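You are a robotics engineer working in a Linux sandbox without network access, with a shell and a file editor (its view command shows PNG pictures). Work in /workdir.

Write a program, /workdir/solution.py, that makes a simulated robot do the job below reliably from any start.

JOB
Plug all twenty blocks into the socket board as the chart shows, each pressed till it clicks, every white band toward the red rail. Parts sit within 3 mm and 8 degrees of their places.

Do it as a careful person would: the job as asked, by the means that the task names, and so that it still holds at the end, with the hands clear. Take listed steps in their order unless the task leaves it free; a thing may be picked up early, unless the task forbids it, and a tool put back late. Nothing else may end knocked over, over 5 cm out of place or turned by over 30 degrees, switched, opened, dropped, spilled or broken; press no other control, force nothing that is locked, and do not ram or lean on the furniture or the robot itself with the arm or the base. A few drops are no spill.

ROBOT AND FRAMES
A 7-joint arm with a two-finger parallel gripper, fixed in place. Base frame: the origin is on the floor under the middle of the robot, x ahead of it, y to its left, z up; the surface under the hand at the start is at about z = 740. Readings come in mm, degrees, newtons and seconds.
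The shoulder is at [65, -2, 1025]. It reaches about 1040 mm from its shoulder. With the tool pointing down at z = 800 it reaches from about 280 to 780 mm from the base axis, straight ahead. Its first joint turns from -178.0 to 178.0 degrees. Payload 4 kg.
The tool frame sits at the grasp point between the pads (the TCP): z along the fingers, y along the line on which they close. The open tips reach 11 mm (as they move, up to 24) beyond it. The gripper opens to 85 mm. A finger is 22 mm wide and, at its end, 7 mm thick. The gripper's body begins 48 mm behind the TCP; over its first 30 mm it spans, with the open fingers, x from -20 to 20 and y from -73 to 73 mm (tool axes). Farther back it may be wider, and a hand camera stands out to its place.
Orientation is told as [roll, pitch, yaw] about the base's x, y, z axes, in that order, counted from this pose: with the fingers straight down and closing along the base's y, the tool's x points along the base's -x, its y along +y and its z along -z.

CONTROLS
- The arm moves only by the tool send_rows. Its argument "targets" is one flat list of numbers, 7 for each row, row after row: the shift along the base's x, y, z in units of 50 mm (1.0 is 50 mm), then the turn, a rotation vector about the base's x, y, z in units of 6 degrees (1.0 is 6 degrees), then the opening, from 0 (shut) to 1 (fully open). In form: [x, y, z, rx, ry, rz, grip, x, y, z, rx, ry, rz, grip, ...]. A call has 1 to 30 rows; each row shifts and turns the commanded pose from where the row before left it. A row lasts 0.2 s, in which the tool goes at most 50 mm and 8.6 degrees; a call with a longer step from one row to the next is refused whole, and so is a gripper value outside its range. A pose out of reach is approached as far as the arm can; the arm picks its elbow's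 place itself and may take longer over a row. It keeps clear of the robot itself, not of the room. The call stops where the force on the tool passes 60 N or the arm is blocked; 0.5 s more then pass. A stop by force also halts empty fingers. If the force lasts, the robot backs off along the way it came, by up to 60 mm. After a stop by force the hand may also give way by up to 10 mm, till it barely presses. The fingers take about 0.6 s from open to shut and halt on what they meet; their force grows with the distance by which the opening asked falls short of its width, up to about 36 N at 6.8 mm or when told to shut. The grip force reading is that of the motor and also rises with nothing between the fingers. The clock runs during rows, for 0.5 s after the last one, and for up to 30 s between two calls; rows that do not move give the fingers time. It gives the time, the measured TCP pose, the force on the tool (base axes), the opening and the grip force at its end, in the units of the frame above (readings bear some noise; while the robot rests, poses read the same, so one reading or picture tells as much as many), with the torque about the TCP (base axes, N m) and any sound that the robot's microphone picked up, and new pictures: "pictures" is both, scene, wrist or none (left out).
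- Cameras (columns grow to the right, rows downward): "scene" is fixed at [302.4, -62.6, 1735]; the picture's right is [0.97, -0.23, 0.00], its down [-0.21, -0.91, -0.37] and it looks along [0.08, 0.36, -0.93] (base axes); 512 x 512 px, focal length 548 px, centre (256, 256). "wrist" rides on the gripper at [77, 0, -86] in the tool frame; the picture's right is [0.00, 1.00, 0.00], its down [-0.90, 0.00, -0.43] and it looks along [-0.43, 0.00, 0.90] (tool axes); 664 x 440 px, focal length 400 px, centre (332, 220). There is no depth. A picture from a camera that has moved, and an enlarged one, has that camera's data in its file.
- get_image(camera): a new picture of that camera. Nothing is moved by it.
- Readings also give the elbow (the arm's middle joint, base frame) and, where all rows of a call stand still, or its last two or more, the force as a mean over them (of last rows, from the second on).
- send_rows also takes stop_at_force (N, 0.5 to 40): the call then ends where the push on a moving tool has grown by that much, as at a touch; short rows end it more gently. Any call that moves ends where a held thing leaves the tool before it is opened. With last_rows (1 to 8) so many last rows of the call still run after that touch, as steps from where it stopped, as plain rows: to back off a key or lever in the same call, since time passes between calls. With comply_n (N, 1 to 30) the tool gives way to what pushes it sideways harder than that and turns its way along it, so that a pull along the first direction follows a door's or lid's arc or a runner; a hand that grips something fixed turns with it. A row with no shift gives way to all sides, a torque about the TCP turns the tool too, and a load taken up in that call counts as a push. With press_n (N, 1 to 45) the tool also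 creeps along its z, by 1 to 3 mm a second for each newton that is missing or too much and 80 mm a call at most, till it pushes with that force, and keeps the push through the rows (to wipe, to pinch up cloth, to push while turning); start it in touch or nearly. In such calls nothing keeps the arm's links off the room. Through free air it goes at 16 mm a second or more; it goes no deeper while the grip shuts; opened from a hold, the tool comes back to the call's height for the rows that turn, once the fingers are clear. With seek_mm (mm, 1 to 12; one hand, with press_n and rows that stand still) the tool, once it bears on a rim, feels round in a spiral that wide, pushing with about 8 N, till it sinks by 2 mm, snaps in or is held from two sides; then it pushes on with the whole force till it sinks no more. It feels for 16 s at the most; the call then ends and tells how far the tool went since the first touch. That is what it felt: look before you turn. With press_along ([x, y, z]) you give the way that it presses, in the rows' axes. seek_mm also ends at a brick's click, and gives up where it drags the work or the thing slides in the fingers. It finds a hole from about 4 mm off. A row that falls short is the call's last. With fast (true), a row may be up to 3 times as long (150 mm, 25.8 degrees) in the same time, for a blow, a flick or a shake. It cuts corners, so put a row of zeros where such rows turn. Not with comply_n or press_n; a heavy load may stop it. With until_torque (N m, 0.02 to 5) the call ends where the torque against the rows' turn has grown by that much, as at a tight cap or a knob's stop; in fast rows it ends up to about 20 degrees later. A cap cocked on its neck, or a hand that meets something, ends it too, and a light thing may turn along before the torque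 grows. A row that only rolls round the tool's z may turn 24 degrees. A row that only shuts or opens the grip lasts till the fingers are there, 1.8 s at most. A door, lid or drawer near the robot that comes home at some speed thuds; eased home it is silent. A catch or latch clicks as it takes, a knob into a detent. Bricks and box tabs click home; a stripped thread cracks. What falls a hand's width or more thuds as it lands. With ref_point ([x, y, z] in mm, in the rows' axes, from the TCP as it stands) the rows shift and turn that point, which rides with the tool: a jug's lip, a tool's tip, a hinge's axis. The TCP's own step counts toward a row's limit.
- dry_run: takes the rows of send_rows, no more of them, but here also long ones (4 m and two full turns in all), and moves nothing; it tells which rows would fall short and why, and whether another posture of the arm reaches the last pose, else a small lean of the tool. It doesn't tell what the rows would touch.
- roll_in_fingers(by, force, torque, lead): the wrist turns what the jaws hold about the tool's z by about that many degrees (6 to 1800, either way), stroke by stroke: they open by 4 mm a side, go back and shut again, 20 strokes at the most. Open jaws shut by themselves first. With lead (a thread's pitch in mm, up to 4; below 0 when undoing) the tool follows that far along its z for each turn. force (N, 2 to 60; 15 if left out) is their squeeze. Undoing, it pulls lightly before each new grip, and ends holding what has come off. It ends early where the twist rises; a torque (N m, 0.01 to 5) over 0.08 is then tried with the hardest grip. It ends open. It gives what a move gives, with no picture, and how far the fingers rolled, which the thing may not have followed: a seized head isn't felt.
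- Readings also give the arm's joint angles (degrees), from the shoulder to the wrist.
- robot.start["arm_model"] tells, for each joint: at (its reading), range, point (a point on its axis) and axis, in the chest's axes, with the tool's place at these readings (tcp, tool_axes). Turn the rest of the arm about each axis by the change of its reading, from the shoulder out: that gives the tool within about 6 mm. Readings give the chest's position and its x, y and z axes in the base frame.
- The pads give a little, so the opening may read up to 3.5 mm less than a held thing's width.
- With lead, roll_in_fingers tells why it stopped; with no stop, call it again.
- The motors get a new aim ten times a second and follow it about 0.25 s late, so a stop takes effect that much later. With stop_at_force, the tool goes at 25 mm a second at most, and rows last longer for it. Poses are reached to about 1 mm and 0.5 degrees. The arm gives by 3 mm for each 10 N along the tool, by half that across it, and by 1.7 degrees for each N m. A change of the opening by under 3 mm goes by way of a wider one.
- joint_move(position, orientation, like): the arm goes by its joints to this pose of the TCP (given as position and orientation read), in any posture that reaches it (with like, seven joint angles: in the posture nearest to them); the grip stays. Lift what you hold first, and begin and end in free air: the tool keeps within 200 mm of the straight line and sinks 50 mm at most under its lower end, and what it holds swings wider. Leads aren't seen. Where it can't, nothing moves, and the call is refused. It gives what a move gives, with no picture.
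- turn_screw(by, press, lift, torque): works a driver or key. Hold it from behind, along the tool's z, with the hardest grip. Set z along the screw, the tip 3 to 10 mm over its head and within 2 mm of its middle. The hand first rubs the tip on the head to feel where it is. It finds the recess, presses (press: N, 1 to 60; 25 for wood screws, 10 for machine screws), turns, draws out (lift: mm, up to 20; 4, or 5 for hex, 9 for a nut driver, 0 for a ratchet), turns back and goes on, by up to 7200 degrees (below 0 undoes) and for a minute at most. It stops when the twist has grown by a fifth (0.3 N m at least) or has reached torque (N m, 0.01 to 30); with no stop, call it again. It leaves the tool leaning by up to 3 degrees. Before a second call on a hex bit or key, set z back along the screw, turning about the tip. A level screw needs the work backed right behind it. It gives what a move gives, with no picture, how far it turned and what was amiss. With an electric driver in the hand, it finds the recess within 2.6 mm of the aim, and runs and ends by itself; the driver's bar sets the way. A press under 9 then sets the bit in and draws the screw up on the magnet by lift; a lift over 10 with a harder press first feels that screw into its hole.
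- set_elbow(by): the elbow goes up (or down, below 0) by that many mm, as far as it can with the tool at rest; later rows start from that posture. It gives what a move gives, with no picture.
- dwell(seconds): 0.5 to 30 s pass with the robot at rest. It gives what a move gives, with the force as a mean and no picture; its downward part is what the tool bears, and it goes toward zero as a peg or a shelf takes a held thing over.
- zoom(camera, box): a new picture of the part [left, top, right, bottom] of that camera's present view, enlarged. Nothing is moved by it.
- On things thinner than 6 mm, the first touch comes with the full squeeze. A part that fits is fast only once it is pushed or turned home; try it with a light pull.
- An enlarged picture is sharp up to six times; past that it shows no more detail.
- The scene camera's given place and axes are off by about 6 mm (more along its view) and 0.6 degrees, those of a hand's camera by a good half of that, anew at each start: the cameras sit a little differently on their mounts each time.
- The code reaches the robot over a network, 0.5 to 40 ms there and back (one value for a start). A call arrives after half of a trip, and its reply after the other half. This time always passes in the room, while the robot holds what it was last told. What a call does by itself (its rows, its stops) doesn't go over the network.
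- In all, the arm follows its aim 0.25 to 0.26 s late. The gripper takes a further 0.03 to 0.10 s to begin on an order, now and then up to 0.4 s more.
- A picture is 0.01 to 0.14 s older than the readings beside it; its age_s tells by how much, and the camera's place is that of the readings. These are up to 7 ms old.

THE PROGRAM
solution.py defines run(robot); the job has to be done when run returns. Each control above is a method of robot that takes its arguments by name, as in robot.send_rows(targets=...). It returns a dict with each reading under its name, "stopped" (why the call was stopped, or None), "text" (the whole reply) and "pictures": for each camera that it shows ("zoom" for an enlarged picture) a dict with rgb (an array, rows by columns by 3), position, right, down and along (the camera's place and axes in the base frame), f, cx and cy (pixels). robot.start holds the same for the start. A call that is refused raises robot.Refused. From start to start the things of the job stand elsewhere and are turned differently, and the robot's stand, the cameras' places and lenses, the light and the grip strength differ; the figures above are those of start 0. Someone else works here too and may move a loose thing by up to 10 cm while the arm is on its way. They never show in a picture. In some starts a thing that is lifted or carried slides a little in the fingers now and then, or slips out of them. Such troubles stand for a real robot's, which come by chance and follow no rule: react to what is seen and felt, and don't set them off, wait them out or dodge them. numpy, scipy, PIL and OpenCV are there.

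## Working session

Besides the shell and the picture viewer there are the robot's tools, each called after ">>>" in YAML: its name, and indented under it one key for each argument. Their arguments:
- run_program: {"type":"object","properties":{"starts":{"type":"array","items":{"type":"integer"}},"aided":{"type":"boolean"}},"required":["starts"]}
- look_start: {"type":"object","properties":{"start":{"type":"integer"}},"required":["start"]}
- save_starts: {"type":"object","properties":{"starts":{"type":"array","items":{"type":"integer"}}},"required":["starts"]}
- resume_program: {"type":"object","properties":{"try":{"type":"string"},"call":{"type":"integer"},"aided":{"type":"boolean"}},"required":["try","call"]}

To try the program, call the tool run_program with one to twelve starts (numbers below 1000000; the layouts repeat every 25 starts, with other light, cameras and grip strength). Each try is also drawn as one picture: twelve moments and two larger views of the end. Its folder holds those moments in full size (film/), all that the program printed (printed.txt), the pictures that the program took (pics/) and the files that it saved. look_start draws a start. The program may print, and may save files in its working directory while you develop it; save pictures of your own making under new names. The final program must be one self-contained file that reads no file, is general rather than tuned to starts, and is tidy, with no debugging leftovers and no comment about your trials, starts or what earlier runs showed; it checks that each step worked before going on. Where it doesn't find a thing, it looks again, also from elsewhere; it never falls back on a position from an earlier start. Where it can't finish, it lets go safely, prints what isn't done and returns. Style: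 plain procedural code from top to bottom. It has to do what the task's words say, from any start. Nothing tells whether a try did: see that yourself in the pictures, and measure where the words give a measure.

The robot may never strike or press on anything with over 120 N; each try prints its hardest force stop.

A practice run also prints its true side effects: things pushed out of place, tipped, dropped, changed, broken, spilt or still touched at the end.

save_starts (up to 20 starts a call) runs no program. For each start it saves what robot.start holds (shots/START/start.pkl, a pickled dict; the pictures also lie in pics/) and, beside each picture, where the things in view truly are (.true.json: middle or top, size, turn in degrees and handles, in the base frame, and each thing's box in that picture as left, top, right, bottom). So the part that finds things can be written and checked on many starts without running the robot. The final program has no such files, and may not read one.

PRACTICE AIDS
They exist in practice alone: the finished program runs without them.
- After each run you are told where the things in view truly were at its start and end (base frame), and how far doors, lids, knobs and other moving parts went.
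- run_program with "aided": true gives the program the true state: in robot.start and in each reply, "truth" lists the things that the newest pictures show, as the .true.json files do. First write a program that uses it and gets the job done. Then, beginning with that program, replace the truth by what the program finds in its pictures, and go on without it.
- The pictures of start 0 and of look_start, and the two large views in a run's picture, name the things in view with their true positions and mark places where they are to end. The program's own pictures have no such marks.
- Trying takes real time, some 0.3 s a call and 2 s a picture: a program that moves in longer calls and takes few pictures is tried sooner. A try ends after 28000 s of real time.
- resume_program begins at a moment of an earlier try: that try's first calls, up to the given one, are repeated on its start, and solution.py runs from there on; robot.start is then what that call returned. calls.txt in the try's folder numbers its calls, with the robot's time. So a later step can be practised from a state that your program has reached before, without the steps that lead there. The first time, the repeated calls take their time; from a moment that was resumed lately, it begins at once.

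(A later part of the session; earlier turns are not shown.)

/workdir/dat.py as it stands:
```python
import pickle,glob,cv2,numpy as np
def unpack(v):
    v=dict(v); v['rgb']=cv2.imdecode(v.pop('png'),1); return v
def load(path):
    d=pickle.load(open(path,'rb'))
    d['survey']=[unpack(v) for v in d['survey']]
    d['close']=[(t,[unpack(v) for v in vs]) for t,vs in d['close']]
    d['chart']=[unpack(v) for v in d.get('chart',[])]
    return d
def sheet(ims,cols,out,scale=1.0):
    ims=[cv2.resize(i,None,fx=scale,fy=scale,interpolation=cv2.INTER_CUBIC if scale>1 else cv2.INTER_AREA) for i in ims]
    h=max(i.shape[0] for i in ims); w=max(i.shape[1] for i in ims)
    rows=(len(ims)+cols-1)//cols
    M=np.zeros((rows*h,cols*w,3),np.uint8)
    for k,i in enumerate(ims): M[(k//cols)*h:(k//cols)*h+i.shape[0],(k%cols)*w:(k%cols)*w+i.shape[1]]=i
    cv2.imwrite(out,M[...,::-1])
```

```bash
cd /workdir; grep "^MOVE" runs/018_start147/log.txt | cut -c1-105 | sed 's/  */ /g' | head -50; cat > sh1.py <<'E'
import sys,glob,cv2,numpy as np
from dat import sheet
ims=[]
for a in sys.argv[1:]:
    d,n=a.split(':')
    for k in n.split(','):
        f=sorted(glob.glob(f'runs/{d}/pics/*.png')+glob.glob(f'runs/{d}/pics/*.jpg')); f=[x for x in f if int(x.split('/')[-1].split('_')[0])==int(k)]
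        im=cv2.imread(f[0])[...,::-1].copy(); cv2.putText(im,a[-12:]+' '+k,(2,14),0,.5,(255,255,0)); ims.append(im)
sheet(ims,2,'v/m.png',0.9)
E
ls runs/018_start131/pics | sed -n 100,112p
```

```text
MOVE 1 capacitor [ -11.7 -222. 9. ] t90 y-41 c2.0/13.3 w34/47 tw0 0>0 cell None call 98 t 207.0 real 
MOVE 2 red lamp [ 148.7 -229.8 9. ] t90 y-90 c2.3/13.8 w34/47 tw0 15>15 cell None call 116 t 242.3 rea
MOVE 3 capacitor [-178.1 -77.3 26. ] t90 y0 c5.1/6.1 w34/47 tw0 60>30 cell 18 call 133 t 273.7 real 33
MOVE 4 red lamp [-178. 102.7 26. ] t90 y-180 c2.3/15.6 w34/47 tw0 8>8 cell None call 156 t 313.4 real
MOVE 5 red lamp [-178.9 -76.5 26. ] t90 y0 c5.1/6.1 w34/47 tw0 60>30 cell 3 call 173 t 350.0 real 382 
MOVE 6 resistor [ -55.1 -177.4 11.3] t154 y-27 c2.6/15.5 w34/47 tw0 12>52 cell None call 197 t 392.9 re
MOVE 7 resistor [178.6 101.4 26. ] t90 y180 c2.1/15.4 w34/47 tw0 0>0 cell None call 216 t 426.3 real 432
MOVE 8 resistor [-177.3 -76.8 26. ] t90 y0 c2.1/17.4 w34/47 tw0 0>0 cell None call 239 t 473.9 real 45
MOVE 9 resistor [-178.3 -77.1 26. ] t90 y0 c2.1/19.4 w34/47 tw0 0>0 cell None call 255 t 502.5 real 47
MOVE 10 resistor [-177.1 -77.6 26. ] t90 y0 c2.1/21.4 w34/47 tw0 0>0 cell None call 270 t 522.0 real 4
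MOVE 11 dimmer [ 27. -154. 23.] t0 y75 c1.1/1.5 w18/31 tw0 0>0 cell 9 call 283 t 540.6 real 501 cpu 61
MOVE 12 power resistor [-224. -216. 23.] t0 y-42 c1.1/1.5 w18/31 tw0 0>0 cell 6 call 300 t 569.2 real 5
MOVE 13 light sensor [266.3 -4.1 23. ] t0 y176 c1.1/1.5 w18/31 tw0 0>0 cell 16 call 317 t 601.8 real 53
MOVE 14 resistor [353.2 -49.9 23. ] t0 y97 c1.1/1.5 w18/31 tw0 0>0 cell 1 call 334 t 625.9 real 551 cpu 
MOVE 15 link [ 84.1 -160.5 23. ] t0 y127 c1.1/1.5 w18/31 tw0 0>0 cell 5 call 349 t 659.8 real 571 cpu 
MOVE 16 link [289.4 -57.6 23. ] t0 y110 c1.1/1.5 w18/31 tw0 0>0 cell 14 call 370 t 694.0 real 590 cpu 68
MOVE 17 buzzer [ 67.6 148.9 23. ] t0 y75 c1.2/1.6 w18/31 tw0 0>0 cell 15 call 388 t 728.8 real 611 cpu 6
MOVE 18 toggle [-103.9 -188. 23. ] t0 y145 c1.2/1.6 w18/31 tw0 0>0 cell 0 call 403 t 758.4 real 628 cp
MOVE 19 diode [-263.5 -50.6 23. ] t0 y129 c1.3/1.7 w18/31 tw0 7>8 cell 13 call 422 t 794.9 real 647 cp
MOVE 20 yellow lamp [-264.2 41.2 23. ] t0 y50 c1.4/2.1 w18/31 tw0 15>15 cell 11 call 442 t 831.2 real
MOVE 21 resistor [-179.1 -77.3 26. ] t90 y0 c2.1/23.4 w34/47 tw0 0>0 cell None call 461 t 865.8 real 6
MOVE 22 bulb [-232.8 -149.3 23. ] t0 y-10 c1.6/1.9 w18/31 tw0 0>0 cell 19 call 478 t 891.0 real 705 cpu
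MOVE 23 green lamp [123.6 33.9 23.7] t5 y105 c1.8/2.1 w18/31 tw0 5>0 cell 7 call 499 t 923.5 real 722 c
MOVE 24 push button [ 72.8 -207.7 23. ] t0 y74 c1.1/1.5 w18/31 tw0 0>0 cell 4 call 516 t 960.1 real 74
MOVE 25 power resistor [-141.9 0. 25. ] t0 y-77 c1.4/1.7 w18/31 tw0 0>0 cell 17 call 531 t 1000.0 r
MOVE 26 toggle [254.5 223.6 23. ] t0 y-106 c2.0/2.3 w18/31 tw0 7>8 cell 8 call 549 t 1031.3 real 778 cpu
MOVE 27 resistor [-178.4 -77.3 26. ] t90 y0 c2.1/25.4 w34/47 tw0 0>0 cell None call 573 t 1066.0 real 
MOVE 28 push button [257. 157.3 23. ] t0 y-172 c2.1/2.7 w34/47 tw0 15>15 cell 12 call 593 t 1093.6 real
MOVE 29 resistor [-178. -17.4 26. ] t90 y0 c2.1/27.4 w34/47 tw0 0>0 cell None call 613 t 1130.1 real 
MOVE 30 resistor [-178.8 -17.6 26. ] t90 y0 c2.1/29.4 w34/47 tw0 0>0 cell None call 630 t 1160.0 real 
MOVE 31 diode [-244.2 156.2 23. ] t0 y143 c1.9/6.7 w34/47 tw0 23>23 cell 13 call 647 t 1181.5 real 866
MOVE 32 diode [-204. -137.3 25. ] t0 y-180 c1.4/1.7 w18/31 tw0 0>0 cell 13 call 667 t 1212.0 real 881 
MOVE 33 resistor [-178.3 -16.3 26. ] t90 y0 c2.1/31.4 w34/47 tw0 0>0 cell None call 690 t 1253.7 real 
MOVE 34 resistor [-178.6 -17.2 26. ] t90 y0 c2.1/33.4 w34/47 tw0 0>0 cell None call 705 t 1278.7 real 
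MOVE 35 resistor [-177.7 -17.9 26. ] t90 y0 c2.1/35.4 w34/47 tw0 0>0 cell None call 721 t 1299.0 real 
MOVE 36 resistor [-179.1 -17.4 26. ] t90 y0 c2.1/37.4 w34/47 tw0 0>0 cell None call 737 t 1328.5 real 
MOVE 37 resistor [-178.3 -17.2 26. ] t90 y0 c2.1/39.4 w34/47 tw0 0>0 cell None call 753 t 1358.0 real 
MOVE 38 resistor [-178.5 -16.7 26. ] t90 y0 c2.1/41.4 w34/47 tw0 0>0 cell None call 773 t 1382.5 real 
MOVE 39 resistor [-178.9 -15.5 26. ] t90 y0 c2.1/43.4 w34/47 tw0 0>0 cell None call 788 t 1402.5 real 
MOVE 40 resistor [-179.6 -16.6 26. ] t90 y0 c2.1/45.4 w34/47 tw0 0>0 cell None call 807 t 1426.3 real 
MOVE 41 resistor [-178.3 -18.1 26. ] t90 y0 c2.1/47.4 w34/47 tw0 0>0 cell None call 822 t 1446.0 real 
MOVE 42 resistor [-179.7 -17.7 26. ] t90 y0 c2.1/49.4 w34/47 tw0 0>0 cell None call 841 t 1468.9 real 
MOVE 43 resistor [-178.6 -16.5 26. ] t90 y0 c2.1/51.4 w34/47 tw0 0>0 cell None call 858 t 1491.3 real 
MOVE 44 resistor [-179.1 -17.6 26. ] t90 y0 c2.1/53.4 w34/47 tw0 0>0 cell None call 873 t 1511.0 real 
MOVE 45 resistor [-178.1 -16.3 26. ] t90 y0 c2.1/55.4 w34/47 tw0 0>0 cell None call 890 t 1533.1 real 
MOVE 46 resistor [-178.9 -17.1 26. ] t90 y0 c2.1/57.4 w34/47 tw0 0>0 cell None call 905 t 1554.0 real 
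MOVE 47 resistor [-179.4 -17. 26. ] t90 y0 c2.1/59.4 w34/47 tw0 0>0 cell None call 920 t 1573.8 real 
MOVE 48 resistor [177.1 -79.3 26. ] t90 y-0 c4.3/9.8 w34/47 tw0 45>45 cell 10 call 937 t 1597.2 real 110
MOVE 49 resistor [-204.5 -137.2 25. ] t0 y0 c1.4/1.7 w18/31 tw0 0>0 cell 10 call 959 t 1643.9 real 1127
126_wrist.png
129_wrist.json
129_wrist.png
131_wrist.json
131_wrist.png
136_wrist.json
136_wrist.png
141_wrist.json
141_wrist.png
145_zoom.json
145_zoom.png
154_wrist.json
154_wrist.png
```

```bash
cd /workdir; grep -n "stopped\|^MOVE 20 light" runs/018_start132/log.txt | grep -A1 "MOVE 20" | cut -c1-120; ls runs/018_start132/pics | grep -E "^5(0|1|2)[0-9]_wrist.png" | tr '\n' ' '; python sh1.py 018_start131:129,141 018_start132:516,526 2>&1 | tail -1
```

```text
417:MOVE 20 light sensor [306.3   4.1   9. ] t90 y76 c4.5/6.0 w34/47 tw0 60>30 cell 16 call 511 t 915.1 real 729 cpu 82
423:      ! 519 [] stopped in row 7: the force on the tool changed by as much as was aske [ 0.9 -0.9  1.1] 47.5
500_wrist.png 513_wrist.png 517_wrist.png IndexError: list index out of range
```

```bash
cd /workdir; ls runs/018_start132/pics | grep -E "^5(1|2|3)[0-9]_wrist.png" | tr '\n' ' '; python sh1.py 018_start131:129,141 018_start132:513,517
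```

```text
513_wrist.png 517_wrist.png 530_wrist.png 537_wrist.png 
```

View /workdir/v/m.png

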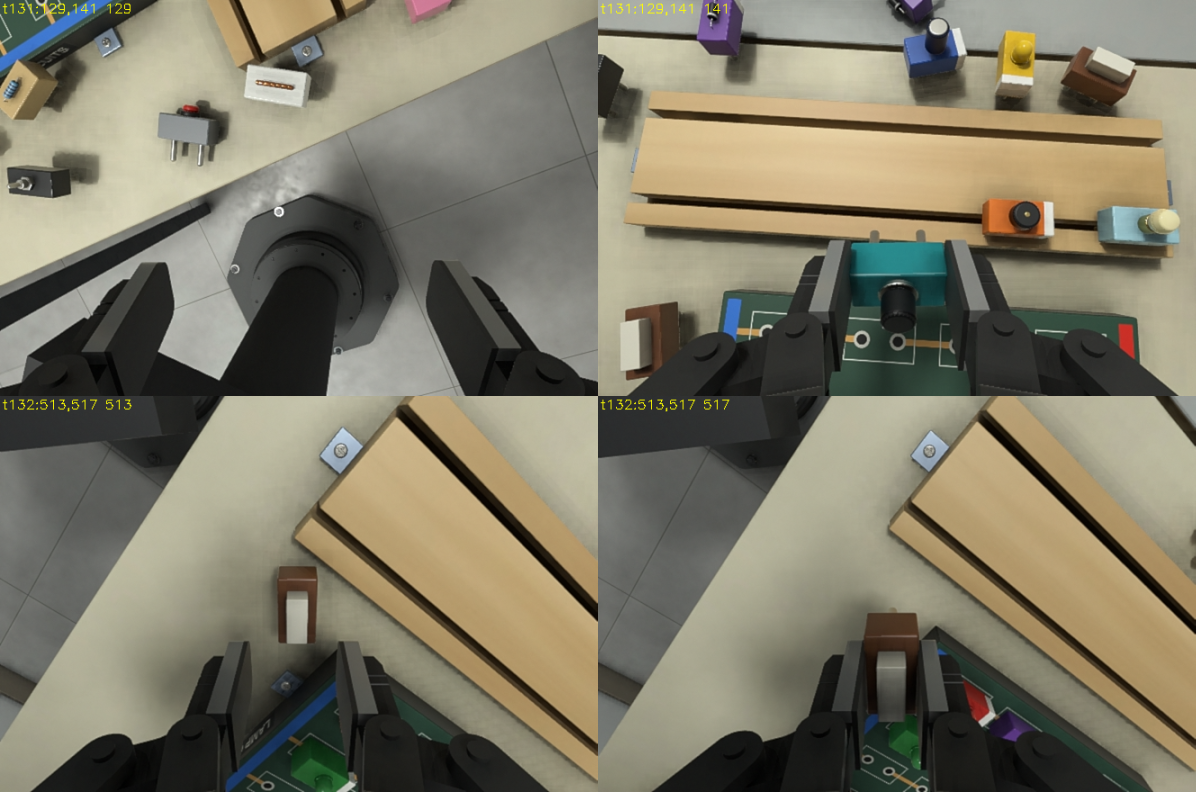

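```bash
cd /workdir; cat > sh2.py <<'E'
import sys,glob,cv2,pickle,numpy as np
from dat import sheet,unpack
ims=[]
for a in sys.argv[1:]:
    d,n=a.split(':')
    for k in n.split(','):
        v=unpack(pickle.load(open(glob.glob(f'runs/{d}/h*{int(k):03d}.pkl')[0],'rb'))[0])
        im=v['rgb'].copy(); cv2.putText(im,d[-3:]+' '+k,(2,14),0,.5,(255,255,0)); ims.append(im)
sheet(ims,2,'v/m.png',0.9)
E
python sh2.py 018_start131:54,95 018_start132:125 018_start138:$(grep -A4 "^MOVE 2 power" runs/018_start138/log.txt | grep -o "refit.*\[[0-9]*\]" | grep -o "\[[0-9]*\]" | tr -d '[]' | head -1)  2>&1 | tail -1;  grep -A14 "^MOVE 2 power" runs/018_start138/log.txt | cut -c1-140
```

```text
MOVE 2 power resistor [-268.4 -183.6    9. ] t90 y45 c4.4/6.0 w34/47 tw0 60>30 cell 6 call 123 t 255.2 real 324 cpu 45
      open 47.0 47.5 [-0.6 -0.2 -0.6]
      joints FAILED [ 28.  61.   0.  39. -23.  87. -71.] [ 118.   40.    0.  106.   51.   79. -150.] [ 108.   42.    2.   98.   41.   80. -1
      leg FAILED ['straight', 'joints', 'straight'] [ 28.  64.   0.  44. -23.  81. -68.] [ 108.   42.    2.   98.   41.   80. -139.] None
    refit power resistor 1 [54] [ 0.1 -0.  -0.  -0.  -0.   0.5] s0.90 p1.26 e0.57
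      feel 45.9 -> [-0.6  0.7  0.4  0.2  0.  -0.1] [-0.1  0.8 -1.1] True
      feel 0.6 -> [-0.2  0.4  0.1  0.1  0.  -0.1] [-0.1  1.6 -0.6] True
      ! 133 [] stopped in row 3: the force on the tool changed by as much as was aske [-0.6 -0.3  1.1] 47.5
      feel 18.2 -> [-0.   0.4 16.2  0.2  0.2 -0.1] [-0.6 -0.3  1.1] False
      open 47.0 47.5 [ 0.2 -0.2  1.6]
  TAKE FAILED
      joints FAILED [ 113.   52.    7.  113.   62.   61. -162.] [ 98.  18.   0. 111.  22.  48. -53.] [ 107.   39.    4.  112.   47.   56. -1
      leg FAILED ['joints'] [ 113.   52.    7.  113.   62.   61. -162.] [ 107.   39.    4.  112.   47.   56. -121.] None
      swung ['straight'] [ 107.   39.    4.  112.   47.   56. -121.] [ 72.  21. -34. 110.  36.  54. -66.]
  find 4 views [-383.4 -298.6    9. ] [-153.4  -68.6   59. ] 1 missing 0 s
```

View /workdir/v/m.png

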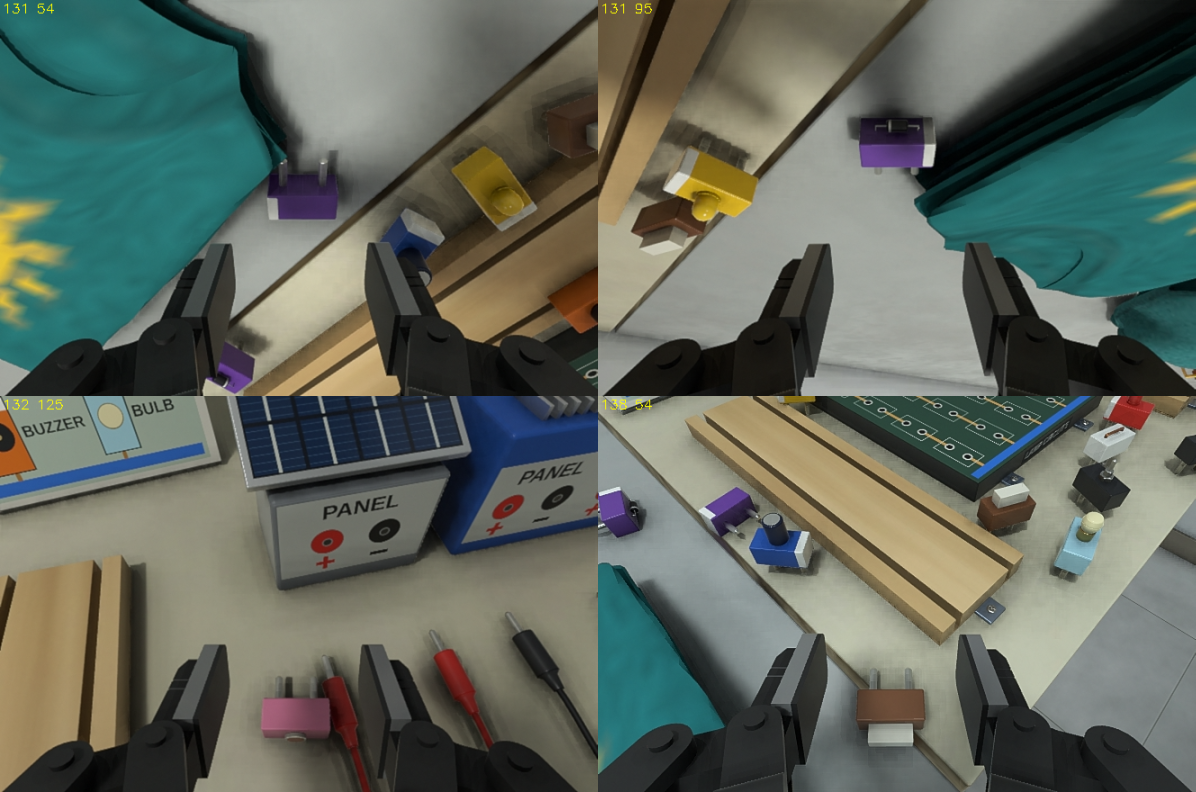

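```bash
cd /workdir; ls runs/018_start146/film | head -20; python - <<'E'
import cv2,glob,numpy as np,pickle
from dat import *
fs=sorted(glob.glob('runs/018_start146/film/*'))
d=load('runs/018_start146/find01.pkl'); V=d['survey']
print([(i,v['camera'][:2,3].round().tolist()) for i,v in enumerate(V) if v['camera'][0,3]<-200])
L=[v['rgb'] for v in V if v['camera'][0,3]<-200][:3]
im=cv2.imread(glob.glob('runs/018_start146/pics/*scene.png')[0])[...,::-1]
sheet([im]+L,2,'v/m.png',0.85)
E
```

```text
00_0s.png
01_45s.png
02_90s.png
03_156s.png
04_226s.png
05_359s.png
06_500s.png
07_768s.png
08_914s.png
09_1072s.png
10_1327s.png
11_1516s.png
[(5, [-269.0, -169.0]), (14, [-270.0, -68.0]), (15, [-271.0, -19.0]), (24, [-272.0, 129.0]), (25, [-298.0, 240.0])]
```

View /workdir/v/m.png

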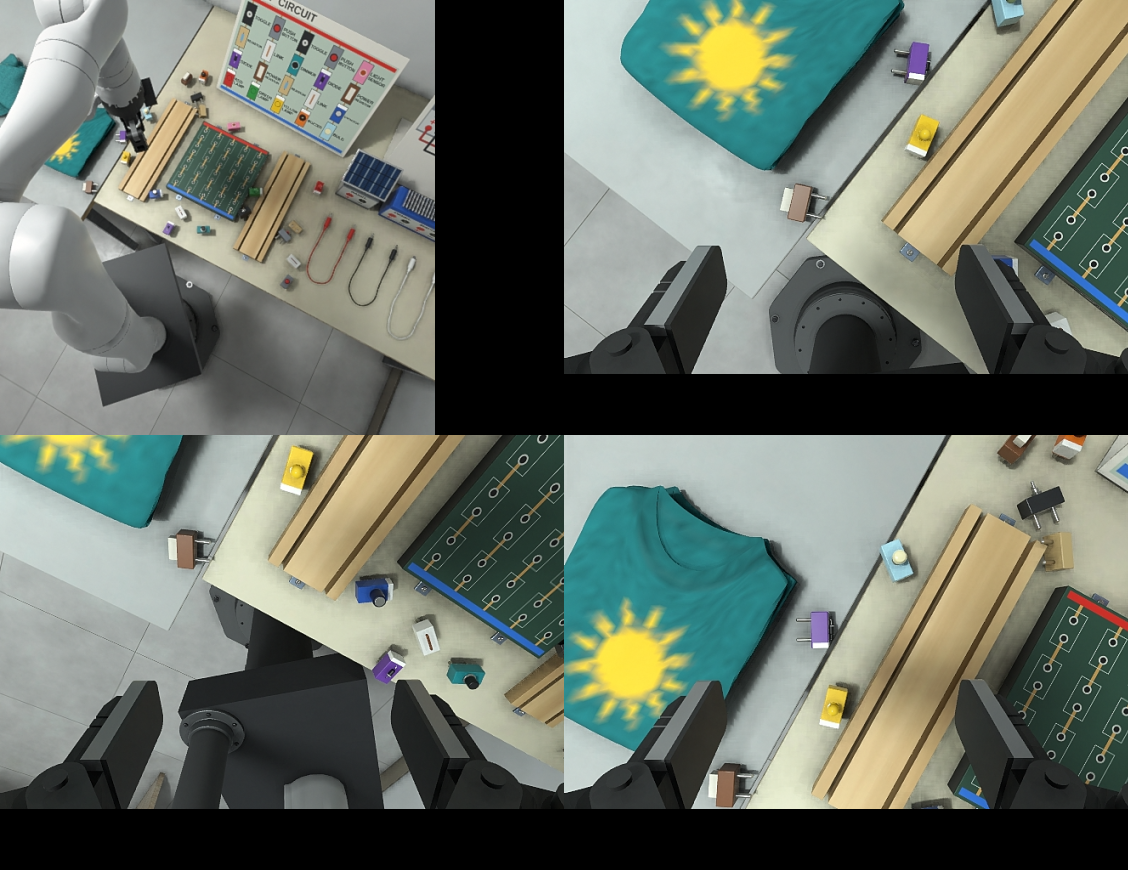

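```bash
cd /workdir; ls; wc -l src/*.py; cat build.sh; cat src/p1_base.py
```

```text
__pycache__
bf.py
boards.pkl
build.sh
cal0.py
chartm.py
cols.pkl
d1.py
d2.py
dat.py
ex.py
f1.py
f2.py
f3.py
f4.py
f5.py
f6.py
f7.py
f8.py
g1.py
g2.py
g3.py
g4.py
geo.py
h1.py
h2.py
kin.py
m2.py
m3.py
mont.py
o1.txt
o2.txt
pics
rect.py
rep.py
runs
sh1.py
sh2.py
shots
sol_dev014.py
solution.py
solution_core.py
src
st.py
start0
t1.py
tr.py
upright.pkl
v
    57 src/collect.py
   109 src/dev.py
   451 src/p1_base.py
   163 src/p2_bench.py
   104 src/p3_edges.py
   341 src/p4_blocks.py
    99 src/p5_room.py
   237 src/p6_plan.py
   142 src/p7_look.py
   262 src/p8_work.py
    12 src/t1.py
  1977 total
cat src/p[0-9]*.py "$@" > solution.py
"""Plug twenty blocks into the socket board as the chart shows.

Lengths are in mm and angles in degrees.  A pose is a 4 x 4 matrix.  Once the
board is found, all poses are in the bench frame: its origin is on the table
under the board's middle, y points at the red rail and z points up.  A block's
own frame is in the middle of its body: y points at the band, the pins along -z.
"""
import functools
import itertools

import cv2
import numpy as np
from scipy.ndimage import gaussian_filter, maximum_filter
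from scipy.optimize import least_squares, linear_sum_assignment
from scipy.spatial.transform import Rotation

cv2.setNumThreads(1)

TOOL_DOWN = np.diag([-1.0, 1.0, -1.0])
CAMERA_PLACE = np.array([77.0, 0.0, -86.2])
CAMERA_PITCH = 25.5
FULLY_OPEN = 85.0
TRAVEL_HEIGHT = 68.0
UP = np.array([0.0, 0.0, 1.0])


# ---------------------------------------------------------------- geometry

def turn(vectors):
    """Rotation matrices for rotation vectors."""
    return Rotation.from_rotvec(np.array(vectors, float), degrees=True).as_matrix()


def turn_about(axis, angles):
    """Rotation matrices about the x (0), y (1) or z (2) axis."""
    return turn(np.multiply.outer(angles, np.eye(3)[axis]))


def turn_between(first, second):
    """The rotation vector that turns the first pose's axes into the second's."""
    change = second[..., :3, :3] @ np.swapaxes(first[..., :3, :3], -1, -2)
    return Rotation.from_matrix(change).as_rotvec(degrees=True)


def length(vectors):
    return np.sqrt(np.sum(np.square(vectors), axis=-1))


def unit(vectors):
    return vectors / np.maximum(length(vectors), 1e-9)[..., None]


def pose(axes=np.eye(3), origin=(0, 0, 0)):
    shape = np.broadcast_shapes(np.shape(axes)[:-2], np.shape(origin)[:-1])
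    result = np.zeros(shape + (4, 4))
    result[..., :3, :3], result[..., :3, 3], result[..., 3, 3] = axes, origin, 1
    return result


def inverse(poses):
    return np.linalg.inv(poses)


def shifted(poses, by):
    return pose(poses[..., :3, :3], poses[..., :3, 3] + by)


def raised(poses, by):
    return shifted(poses, np.multiply.outer(by, UP))


def placed(poses, points):
    """Points (n, 3) of a body, as they lie at each of its poses."""
    return points @ np.swapaxes(poses[..., :3, :3], -1, -2) + poses[..., None, :3, 3]


def grid(*values):
    """All combinations of the values, one per row."""
    return np.stack(np.meshgrid(*values, indexing="ij"), -1).reshape(-1, len(values))


def line_between(first, second, count):
    part = np.linspace(0, 1, count + 1)[:, None]
    axes = turn(part * turn_between(first, second)) @ first[:3, :3]
    return pose(axes, (1 - part) * first[:3, 3] + part * second[:3, 3])


def boxes(limits, frame=np.eye(4), margin=0.0):
    """Boxes (poses, half sizes) from rows of x0, x1, y0, y1, z0, z1 in a frame."""
    limits = np.array(limits, float).reshape(-1, 3, 2)
    return frame @ pose(origin=limits.mean(2)), np.ptp(limits, axis=2) / 2 + margin


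def joined(*groups):
    return tuple(np.concatenate(part) for part in zip(*groups))


def point_gaps(points, solids):
    """Distance of each point (..., 3) from each box; below zero inside."""
    frames, halves = solids
    axes = frames[:, :3, :3]
    local = points @ axes.transpose(1, 0, 2).reshape(3, -1)
    local = local.reshape(points.shape[:-1] + (-1, 3)) - np.einsum("ki,kij->kj", frames[:, :3, 3], axes)
    beyond = np.abs(local) - halves
    return length(np.maximum(beyond, 0)) + np.minimum(beyond.max(-1), 0)


def box_gaps(first, first_half, second, second_half):
    """The widest gap along a separating axis, for pairs of boxes."""
    axes = np.swapaxes(first[:, :3, :3], 1, 2)
    mix = axes @ second[:, :3, :3]
    offset = np.einsum("nij,nj->ni", axes, second[:, :3, 3] - first[:, :3, 3])
    size = np.abs(mix)
    own = np.abs(offset) - first_half - np.einsum("nij,nj->ni", size, second_half)
    other = np.abs(np.einsum("ni,nij->nj", offset, mix)) - second_half - np.einsum("ni,nij->nj", first_half, size)
    a, b = [1, 2, 0], [2, 0, 1]
    crossed = (np.abs(offset[:, b, None] * mix[:, a] - offset[:, a, None] * mix[:, b])
               - first_half[:, a, None] * size[:, b] - first_half[:, b, None] * size[:, a]
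               - second_half[:, None, a] * size[:, :, b] - second_half[:, None, b] * size[:, :, a])
    sines = np.sqrt(np.maximum(1 - mix ** 2, 0))
    crossed = np.where(sines > 0.05, crossed / np.maximum(sines, 0.05), -np.inf)
    return np.maximum(np.maximum(own, other).max(1), crossed.max((1, 2)))


def clearance(poses, body, solids, enough=12.0):
    """The least gap between a body of boxes, at each pose, and the solids."""
    poses = poses.reshape(-1, 4, 4)
    gaps = np.full(len(poses), enough)
    for frame, half in zip(*body) if len(poses) and len(solids[0]) else []:
        frames = poses @ frame
        near, solid = np.nonzero(point_gaps(frames[:, :3, 3], solids) < length(half) + enough)
        if len(near):
            halves = np.broadcast_to(half, (len(near), 3))
            np.minimum.at(gaps, near, box_gaps(frames[near], halves, solids[0][solid], solids[1][solid]))
    return gaps


# ---------------------------------------------------------------- the arm

def tip_reach(opening):
    """How far the finger tips reach beyond the TCP at an opening."""
    return np.sqrt(57.5 ** 2 - (opening / 2 - 5.5) ** 2) - 33.1


def hand_boxes(opening, closing_to=None):
    """Fingers, gripper, camera and wrist in the tool frame, with the room the fingers sweep."""
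    narrow = opening if closing_to is None else closing_to
    tip, inner, outer = tip_reach(narrow), narrow / 2, opening / 2
    finger = [(11, inner, outer + 7.5, tip - 38, tip), (8, inner + 7, outer + 13.5, tip - 40, tip - 6.5),
              (15, inner, outer + 32, tip - 58, tip - 39), (19, 5, min(outer + 43, 75), tip - 74, tip - 55)]
    limits = [(-x, x, *sorted((side * y0, side * y1)), z0, z1) for x, y0, y1, z0, z1 in finger for side in (1, -1)]
    knuckle = 65 + 0.23 * outer
    limits += [(-20, 20, -knuckle, knuckle, -78 - 0.45 * outer, -48), (-20, 20, -44, 44, -270, -75),
               (-40, 40, -22, 22, -270, -98), (-33, 33, -34, 34, -270, -98), (-56, -30, -18, 18, -122, -81),
               (40, 100, -24, 24, -125, -78), (35, 82, -48, 48, -166, -138), (-55, 55, -55, 55, -365, -270)]
    return boxes(limits)


def arm_measures(start):
    model = start["arm_model"]
    points, axes = np.array(model["point"]), np.array(model["axis"])
    spans = np.diff([points[1], points[3], points[5], model["tcp"]], axis=0)
    upper, fore, hand = np.abs(np.sum(spans * axes[[2, 4, 6]], axis=1))
    return {"shoulder": np.array(start["chest position"]) + (*points[0, :2], points[1, 2]),
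            "upper": upper, "fore": fore, "hand": hand, "range": np.array(model["range"])}


def forearm_axes(joints):
    return (turn_about(2, joints[:, 0]) @ turn_about(1, joints[:, 1])
            @ turn_about(2, -joints[:, 2]) @ turn_about(1, joints[:, 3]))


def tool_at(job, joints):
    """Tool poses for rows of joint angles."""
    arm = job["arm"]
    upper = turn_about(2, joints[:, 0]) @ turn_about(1, joints[:, 1])
    fore = forearm_axes(joints)
    axes = fore @ turn_about(2, -joints[:, 4]) @ turn_about(1, joints[:, 5]) @ turn_about(2, 180 - joints[:, 6])
    origin = arm["shoulder"] + upper[:, :, 2] * arm["upper"] + fore[:, :, 2] * arm["fore"] + axes[:, :, 2] * arm["hand"]
    return inverse(job["bench"]) @ pose(axes, origin)


def postures(job, tools, swing=0.0):
    """Both elbow-up joint solutions (2, n, 7) for tool poses, and their room to the joints' ends."""
    arm = job["arm"]
    tools = job["bench"] @ tools.reshape(-1, 4, 4)
    wrist = tools[:, :3, 3] - arm["hand"] * tools[:, :3, 2] - arm["shoulder"]
    span = np.sum(wrist ** 2, 1) - arm["upper"] ** 2 - arm["fore"] ** 2
    bend = np.arccos(np.clip(span / (2 * arm["upper"] * arm["fore"]), -1, 1))
    out, up = arm["fore"] * np.sin(bend), arm["upper"] + arm["fore"] * np.cos(bend)
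    radius = length(wrist[:, :2])
    aside = np.arcsin(np.clip(-out * np.sin(np.radians(swing)) / radius, -1, 1))
    heading = np.arctan2(wrist[:, 1], wrist[:, 0]) - aside
    lean = np.arctan2(radius * np.cos(aside), wrist[:, 2]) - np.arctan2(out * np.cos(np.radians(swing)), up)
    first = np.degrees(np.stack([heading, lean, np.full(len(bend), np.radians(swing)), bend], 1))
    rest = np.swapaxes(forearm_axes(first), 1, 2) @ tools[:, :3, :3]
    last = np.degrees(np.stack([-np.arctan2(rest[:, 1, 2], rest[:, 0, 2]), np.arccos(np.clip(rest[:, 2, 2], -1, 1)),
                                np.pi - np.arctan2(rest[:, 2, 1], -rest[:, 2, 0])], 1))
    joints = np.stack([np.hstack([first, last]), np.hstack([first, last * (1, -1, 1) + (180, 0, 180)])])
    joints = (joints + 180) % 360 - 180
    room = np.minimum(joints - arm["range"][:, 0] - (0, 0, 0, 8, 0, 0, 0), arm["range"][:, 1] - joints).min(2)
    return joints, np.where((radius > 150) & (length(tools[:, :2, 3]) > 230), room, -90)


def joint_room(job, tools):
    """How far each tool pose is from the arm's limits; below zero it is out of reach."""
    joints, room = postures(job, tools)
    return np.where(np.abs(joints[..., 4]) < 125, room, np.minimum(room, 4)).max(0)


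def best_posture(job, tool, near):
    """The joint angles for a tool pose that suit the arm and are close to the given ones."""
    best, least = None, np.inf
    for swing in (0.0, 25.0, -25.0):
        for joints, room in zip(*postures(job, tool, swing)):
            cost = (0.25 * np.abs(joints[0] - near).max() + 2 * abs(swing) + 8 * max(14 - room[0], 0)
                    + max(abs(joints[0, 4]) - 90, 0))
            if room[0] > 1 and cost < least:
                best, least = joints[0], cost
    return best


# ---------------------------------------------------------------- readings and pictures

MOUNT = pose(turn_about(2, 90) @ turn_about(0, -CAMERA_PITCH), CAMERA_PLACE)


def take_reading(job, reply):
    """Keep what a reply tells about the hand, and return its picture as a view."""
    to_bench = inverse(job["bench"])
    if "position" in reply:
        axes = Rotation.from_euler("xyz", reply["orientation"], degrees=True).as_matrix() @ TOOL_DOWN
        job["read"] = pose(axes, reply["position"])
        job["joints"] = np.array(reply["joint angles"])
        job["force"] = to_bench[:3, :3] @ reply["wrist_force"]
        job["width"], job["stopped"] = reply["grip_width"], reply["stopped"]
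        job["heard"] += " ".join(line for line in reply["text"].splitlines() if line.startswith("heard"))
        job["tool"] = to_bench @ shifted(job["read"], job["read_error"])
    picture = reply["pictures"].get("wrist") or reply["pictures"].get("zoom")
    if picture is None:
        return None
    view = new_view(picture)
    tool = view["given"] @ inverse(MOUNT)
    job["read_error"] += 0.3 * (tool[:3, 3] - job["read"][:3, 3] - job["read_error"])
    job["tool"] = to_bench @ tool
    return aligned(job, view)


def new_view(picture):
    axes = Rotation.from_matrix(np.array([picture["right"], picture["down"], picture["along"]]).T).as_matrix()
    given = pose(axes, picture["position"])
    return {"rgb": picture["rgb"], "given": given, "camera": given, "f": picture["f"],
            "centre": np.array([picture["cx"], picture["cy"]]) - 0.5}


def aligned(job, view):
    """Put a wrist view into the bench frame, corrected for how the camera sits on its mount."""
    view["camera"] = inverse(job["bench"]) @ view["given"] @ job["mount_error"]
    view["tool"], view["opening"] = job["tool"], job["width"]
    view["clear"] = clear_of_fingers(view)
    return view


def clear_of_fingers(view):
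    """A mask of the part of a wrist view that the hand doesn't hide."""
    mask = np.zeros(view["rgb"].shape[:2], np.uint8)
    mask[3:-3, 3:-3] = 255
    camera = dict(view, camera=inverse(view["tool"]) @ view["camera"])
    frames, halves = hand_boxes(view["opening"])
    for frame, half in zip(frames[:8], halves[:8]):
        corners = project(camera, placed(frame, grid(*[(-1, 1)] * 3) * (half + 0.5)))
        cv2.fillConvexPoly(mask, cv2.convexHull(np.round(corners).astype(np.int32)), 0)
    return mask


def project(view, points):
    local = (points - view["camera"][:3, 3]) @ view["camera"][:3, :3]
    return local[..., :2] * (view["f"] / np.maximum(local[..., 2:], 1.0)) + view["centre"]


def rays(view, pixels):
    local = np.concatenate([(pixels - view["centre"]) / view["f"], np.ones(pixels.shape[:-1] + (1,))], -1)
    return unit(local @ view["camera"][:3, :3].T)


def sample(image, pixels):
    """The image at pixel places (..., 2); zero outside of it."""
    flat = pixels.reshape(-1, 2).astype(np.float32)
    padded = np.resize(flat, (len(flat) // 1024 + 1, 1024, 2)) if len(flat) > 30000 else flat[None]
    values = cv2.remap(image, padded, None, cv2.INTER_LINEAR).reshape((-1,) + image.shape[2:])
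    return values[:len(flat)].reshape(pixels.shape[:-1] + image.shape[2:])


def top_view(view, image, xs, ys, height, frame=np.eye(4)):
    """The image redrawn on a plane of a frame: rows along y, columns along x."""
    points = placed(frame, grid(ys, xs, [height])[:, [1, 0, 2]])
    return sample(image, project(view, points).reshape(len(ys), len(xs), 2))


# ---------------------------------------------------------------- moving

TABLE = boxes([(-2000, 2000, -2000, 2000, -50, 0)])


def send(job, rows, **options):
    """Send rows of (shift, turn) in the bench frame at the present opening."""
    rows = np.array(rows, float).reshape(-1, 2, 3) @ job["bench"][:3, :3].T / [[50.0], [6.0]]
    rows = np.c_[rows.reshape(-1, 6), np.full(len(rows), job["opening"] / FULLY_OPEN)]
    return take_reading(job, job["robot"].send_rows(targets=rows.ravel().tolist(), **options))


def rows_to(job, goal, step=45.0):
    shift, spin = goal[:3, 3] - job["tool"][:3, 3], turn_between(job["tool"], goal)
    count = int(np.clip(np.ceil(max(length(shift) / step, length(spin) / 8)), 1, 28))
    return [np.r_[shift, spin] / count] * count


def go_straight(job, goal, step=45.0, picture=False, **options):
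    """Move along a straight line; with picture, come to rest and return a view."""
    rows = rows_to(job, goal, step)
    if picture:
        return send(job, rows + [np.zeros(6)], pictures="wrist", **options)
    return send(job, rows, **options)


def set_opening(job, opening):
    job["opening"] = float(np.clip(opening, 0, FULLY_OPEN))
    send(job, [np.zeros(6)])


def look(job):
    return take_reading(job, job["robot"].get_image(camera="wrist"))


def miss(job, goal):
    """How far the tool is from a pose, a degree counting as a millimetre."""
    return max(length(goal[:3, 3] - job["tool"][:3, 3]), length(turn_between(job["tool"], goal)))


def plan_leg(job, start, joints, goal, manner):
    """A leg as (poses on the way, joint angles at its end, whether it is straight), or None.

    On a straight line the arm swings its elbow far out where the wrist comes into line with the forearm, so
    unless the manner asks for it, only short steps and legs that keep the wrist bent are straight.
    """
    end = best_posture(job, goal, joints)
    if end is None:
        return None
    far, angle = length(goal[:3, 3] - start[:3, 3]), length(turn_between(start, goal))
    count = int(max(far / 15, angle / 5)) + 1
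    poses = line_between(start, goal, count)
    paths, rooms = postures(job, poses, joints[2])
    branch = np.abs(paths[:, 0] - joints).max(1).argmin()
    smooth = (angle < 65 and rooms[branch].min() > 0 and np.abs(paths[branch, :, 5]).min() > 15
              and np.abs(paths[branch, -1] - end).max() < 35 and np.abs(end - joints).max() < 75)
    short = angle < 3 and far < 200
    if manner != "joints" and (smooth or (short or manner == "straight") and joint_room(job, poses[1:]).min() > 0):
        return poses, paths[branch, -1], True
    part = np.linspace(0, 1, max(count, int(np.abs(end - joints).max() / 5)) + 1)[:, None]
    poses = tool_at(job, (1 - part) * joints + part * end)
    return shifted(poses, (1 - part) * (start[:3, 3] - poses[0, :3, 3])), end, False


def hand_and_load(job):
    return joined(hand_boxes(max(job["width"], job["opening"])), *job["load"])


def side_steps(end):
    """No stop, or one above or behind the end of a route, the nearest first."""
    return [[]] + [[shifted(end, up * UP - back * end[:3, 2])]
                   for up, back in ((55, 0), (0, 90), (60, 90), (150, 0), (0, 190))]


def plan_route(job, goal, manner, by_home):
    """A route to a pose that keeps the hand and its load above the blocks and off the tall things, or None.

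    A leg is (pose, joint angles, how): "straight", "gently" where it passes close by something, or "joints".
    """
    body, tall = hand_and_load(job), joined(boxes([]), *job["tall"].values())
    ends = np.array([job["tool"], goal])
    lowest = min(clearance(ends, body, TABLE, 100.0).min() - 3, TRAVEL_HEIGHT - 5)
    closest = min(clearance(ends, body, tall).min() - 1.5, 8)
    exits, entries = side_steps(ends[0]), side_steps(goal)
    known = {}
    for out, home, back in sorted(itertools.product(range(6), range(by_home, 2), range(6)),
                                  key=lambda choice: np.dot(choice, (1, 4, 1))):
        legs, here, joints = [], ends[0], job["joints"]
        for stop in exits[out] + [job["home"]] * home + entries[back] + [goal]:
            key = here.tobytes() + stop.tobytes()
            if key not in known:
                known[key], leg = None, plan_leg(job, here, joints, stop, manner)
                if leg and clearance(leg[0], body, TABLE, 100.0).min() >= lowest:
                    gap = clearance(leg[0], body, tall, 15.0).min()
                    if gap >= (closest if leg[2] else 12):
                        known[key] = (stop, leg[1], "joints" if not leg[2] else "straight" if gap >= 12 else "gently")
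            if known[key] is None:
                break
            legs.append(known[key])
            here, joints = known[key][:2]
        else:
            return legs
    return None


def load_lost(job):
    return bool(job["load"]) and job["width"] < 12


def go_by_joints(job, joints):
    """Go to a posture by the joints, in shorter parts where a long one is refused."""
    start, done, part = job["joints"], 0.0, 1.0
    while done < 1 and part > 0.1 and not load_lost(job):
        posture = start + (joints - start) * min(done + part, 1)
        target = job["bench"] @ tool_at(job, posture[None])[0]
        angles = Rotation.from_matrix(target[:3, :3] @ TOOL_DOWN).as_euler("xyz", degrees=True)
        try:
            take_reading(job, job["robot"].joint_move(position=target[:3, 3].tolist(), orientation=angles.tolist(),
                                                      like=posture.tolist()))
            done = 1 if job["stopped"] else done + part
        except job["robot"].Refused:
            part /= 2


def follow(job, legs):
    """Go along a route while the arm's posture is as foreseen; tell whether no leg fell short."""
    for stop, joints, how in legs:
        if how == "joints":
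            go_by_joints(job, joints)
        elif how == "gently":
            go_straight(job, stop, 6.0, stop_at_force=6)
        else:
            go_straight(job, stop)
        if miss(job, stop) > 6:
            return False
        if load_lost(job) or np.abs(job["joints"] - joints).max() > 25:
            break
    return True


def travel(job, goal):
    """Go to a pose in free air; tell whether the tool got there."""
    manners = [("either", False), ("straight", False), ("joints", False), ("either", True), ("straight", True)]
    for _ in range(9 if best_posture(job, goal, job["joints"]) is not None else 0):
        if miss(job, goal) <= 6 or load_lost(job) or not manners:
            break
        if abs(job["joints"][2]) > 32:
            take_reading(job, job["robot"].set_elbow(by=400))
        legs = plan_route(job, goal, *manners[0])
        if legs is None or not follow(job, legs):
            del manners[0]
    return miss(job, goal) <= 6 and not load_lost(job)
```

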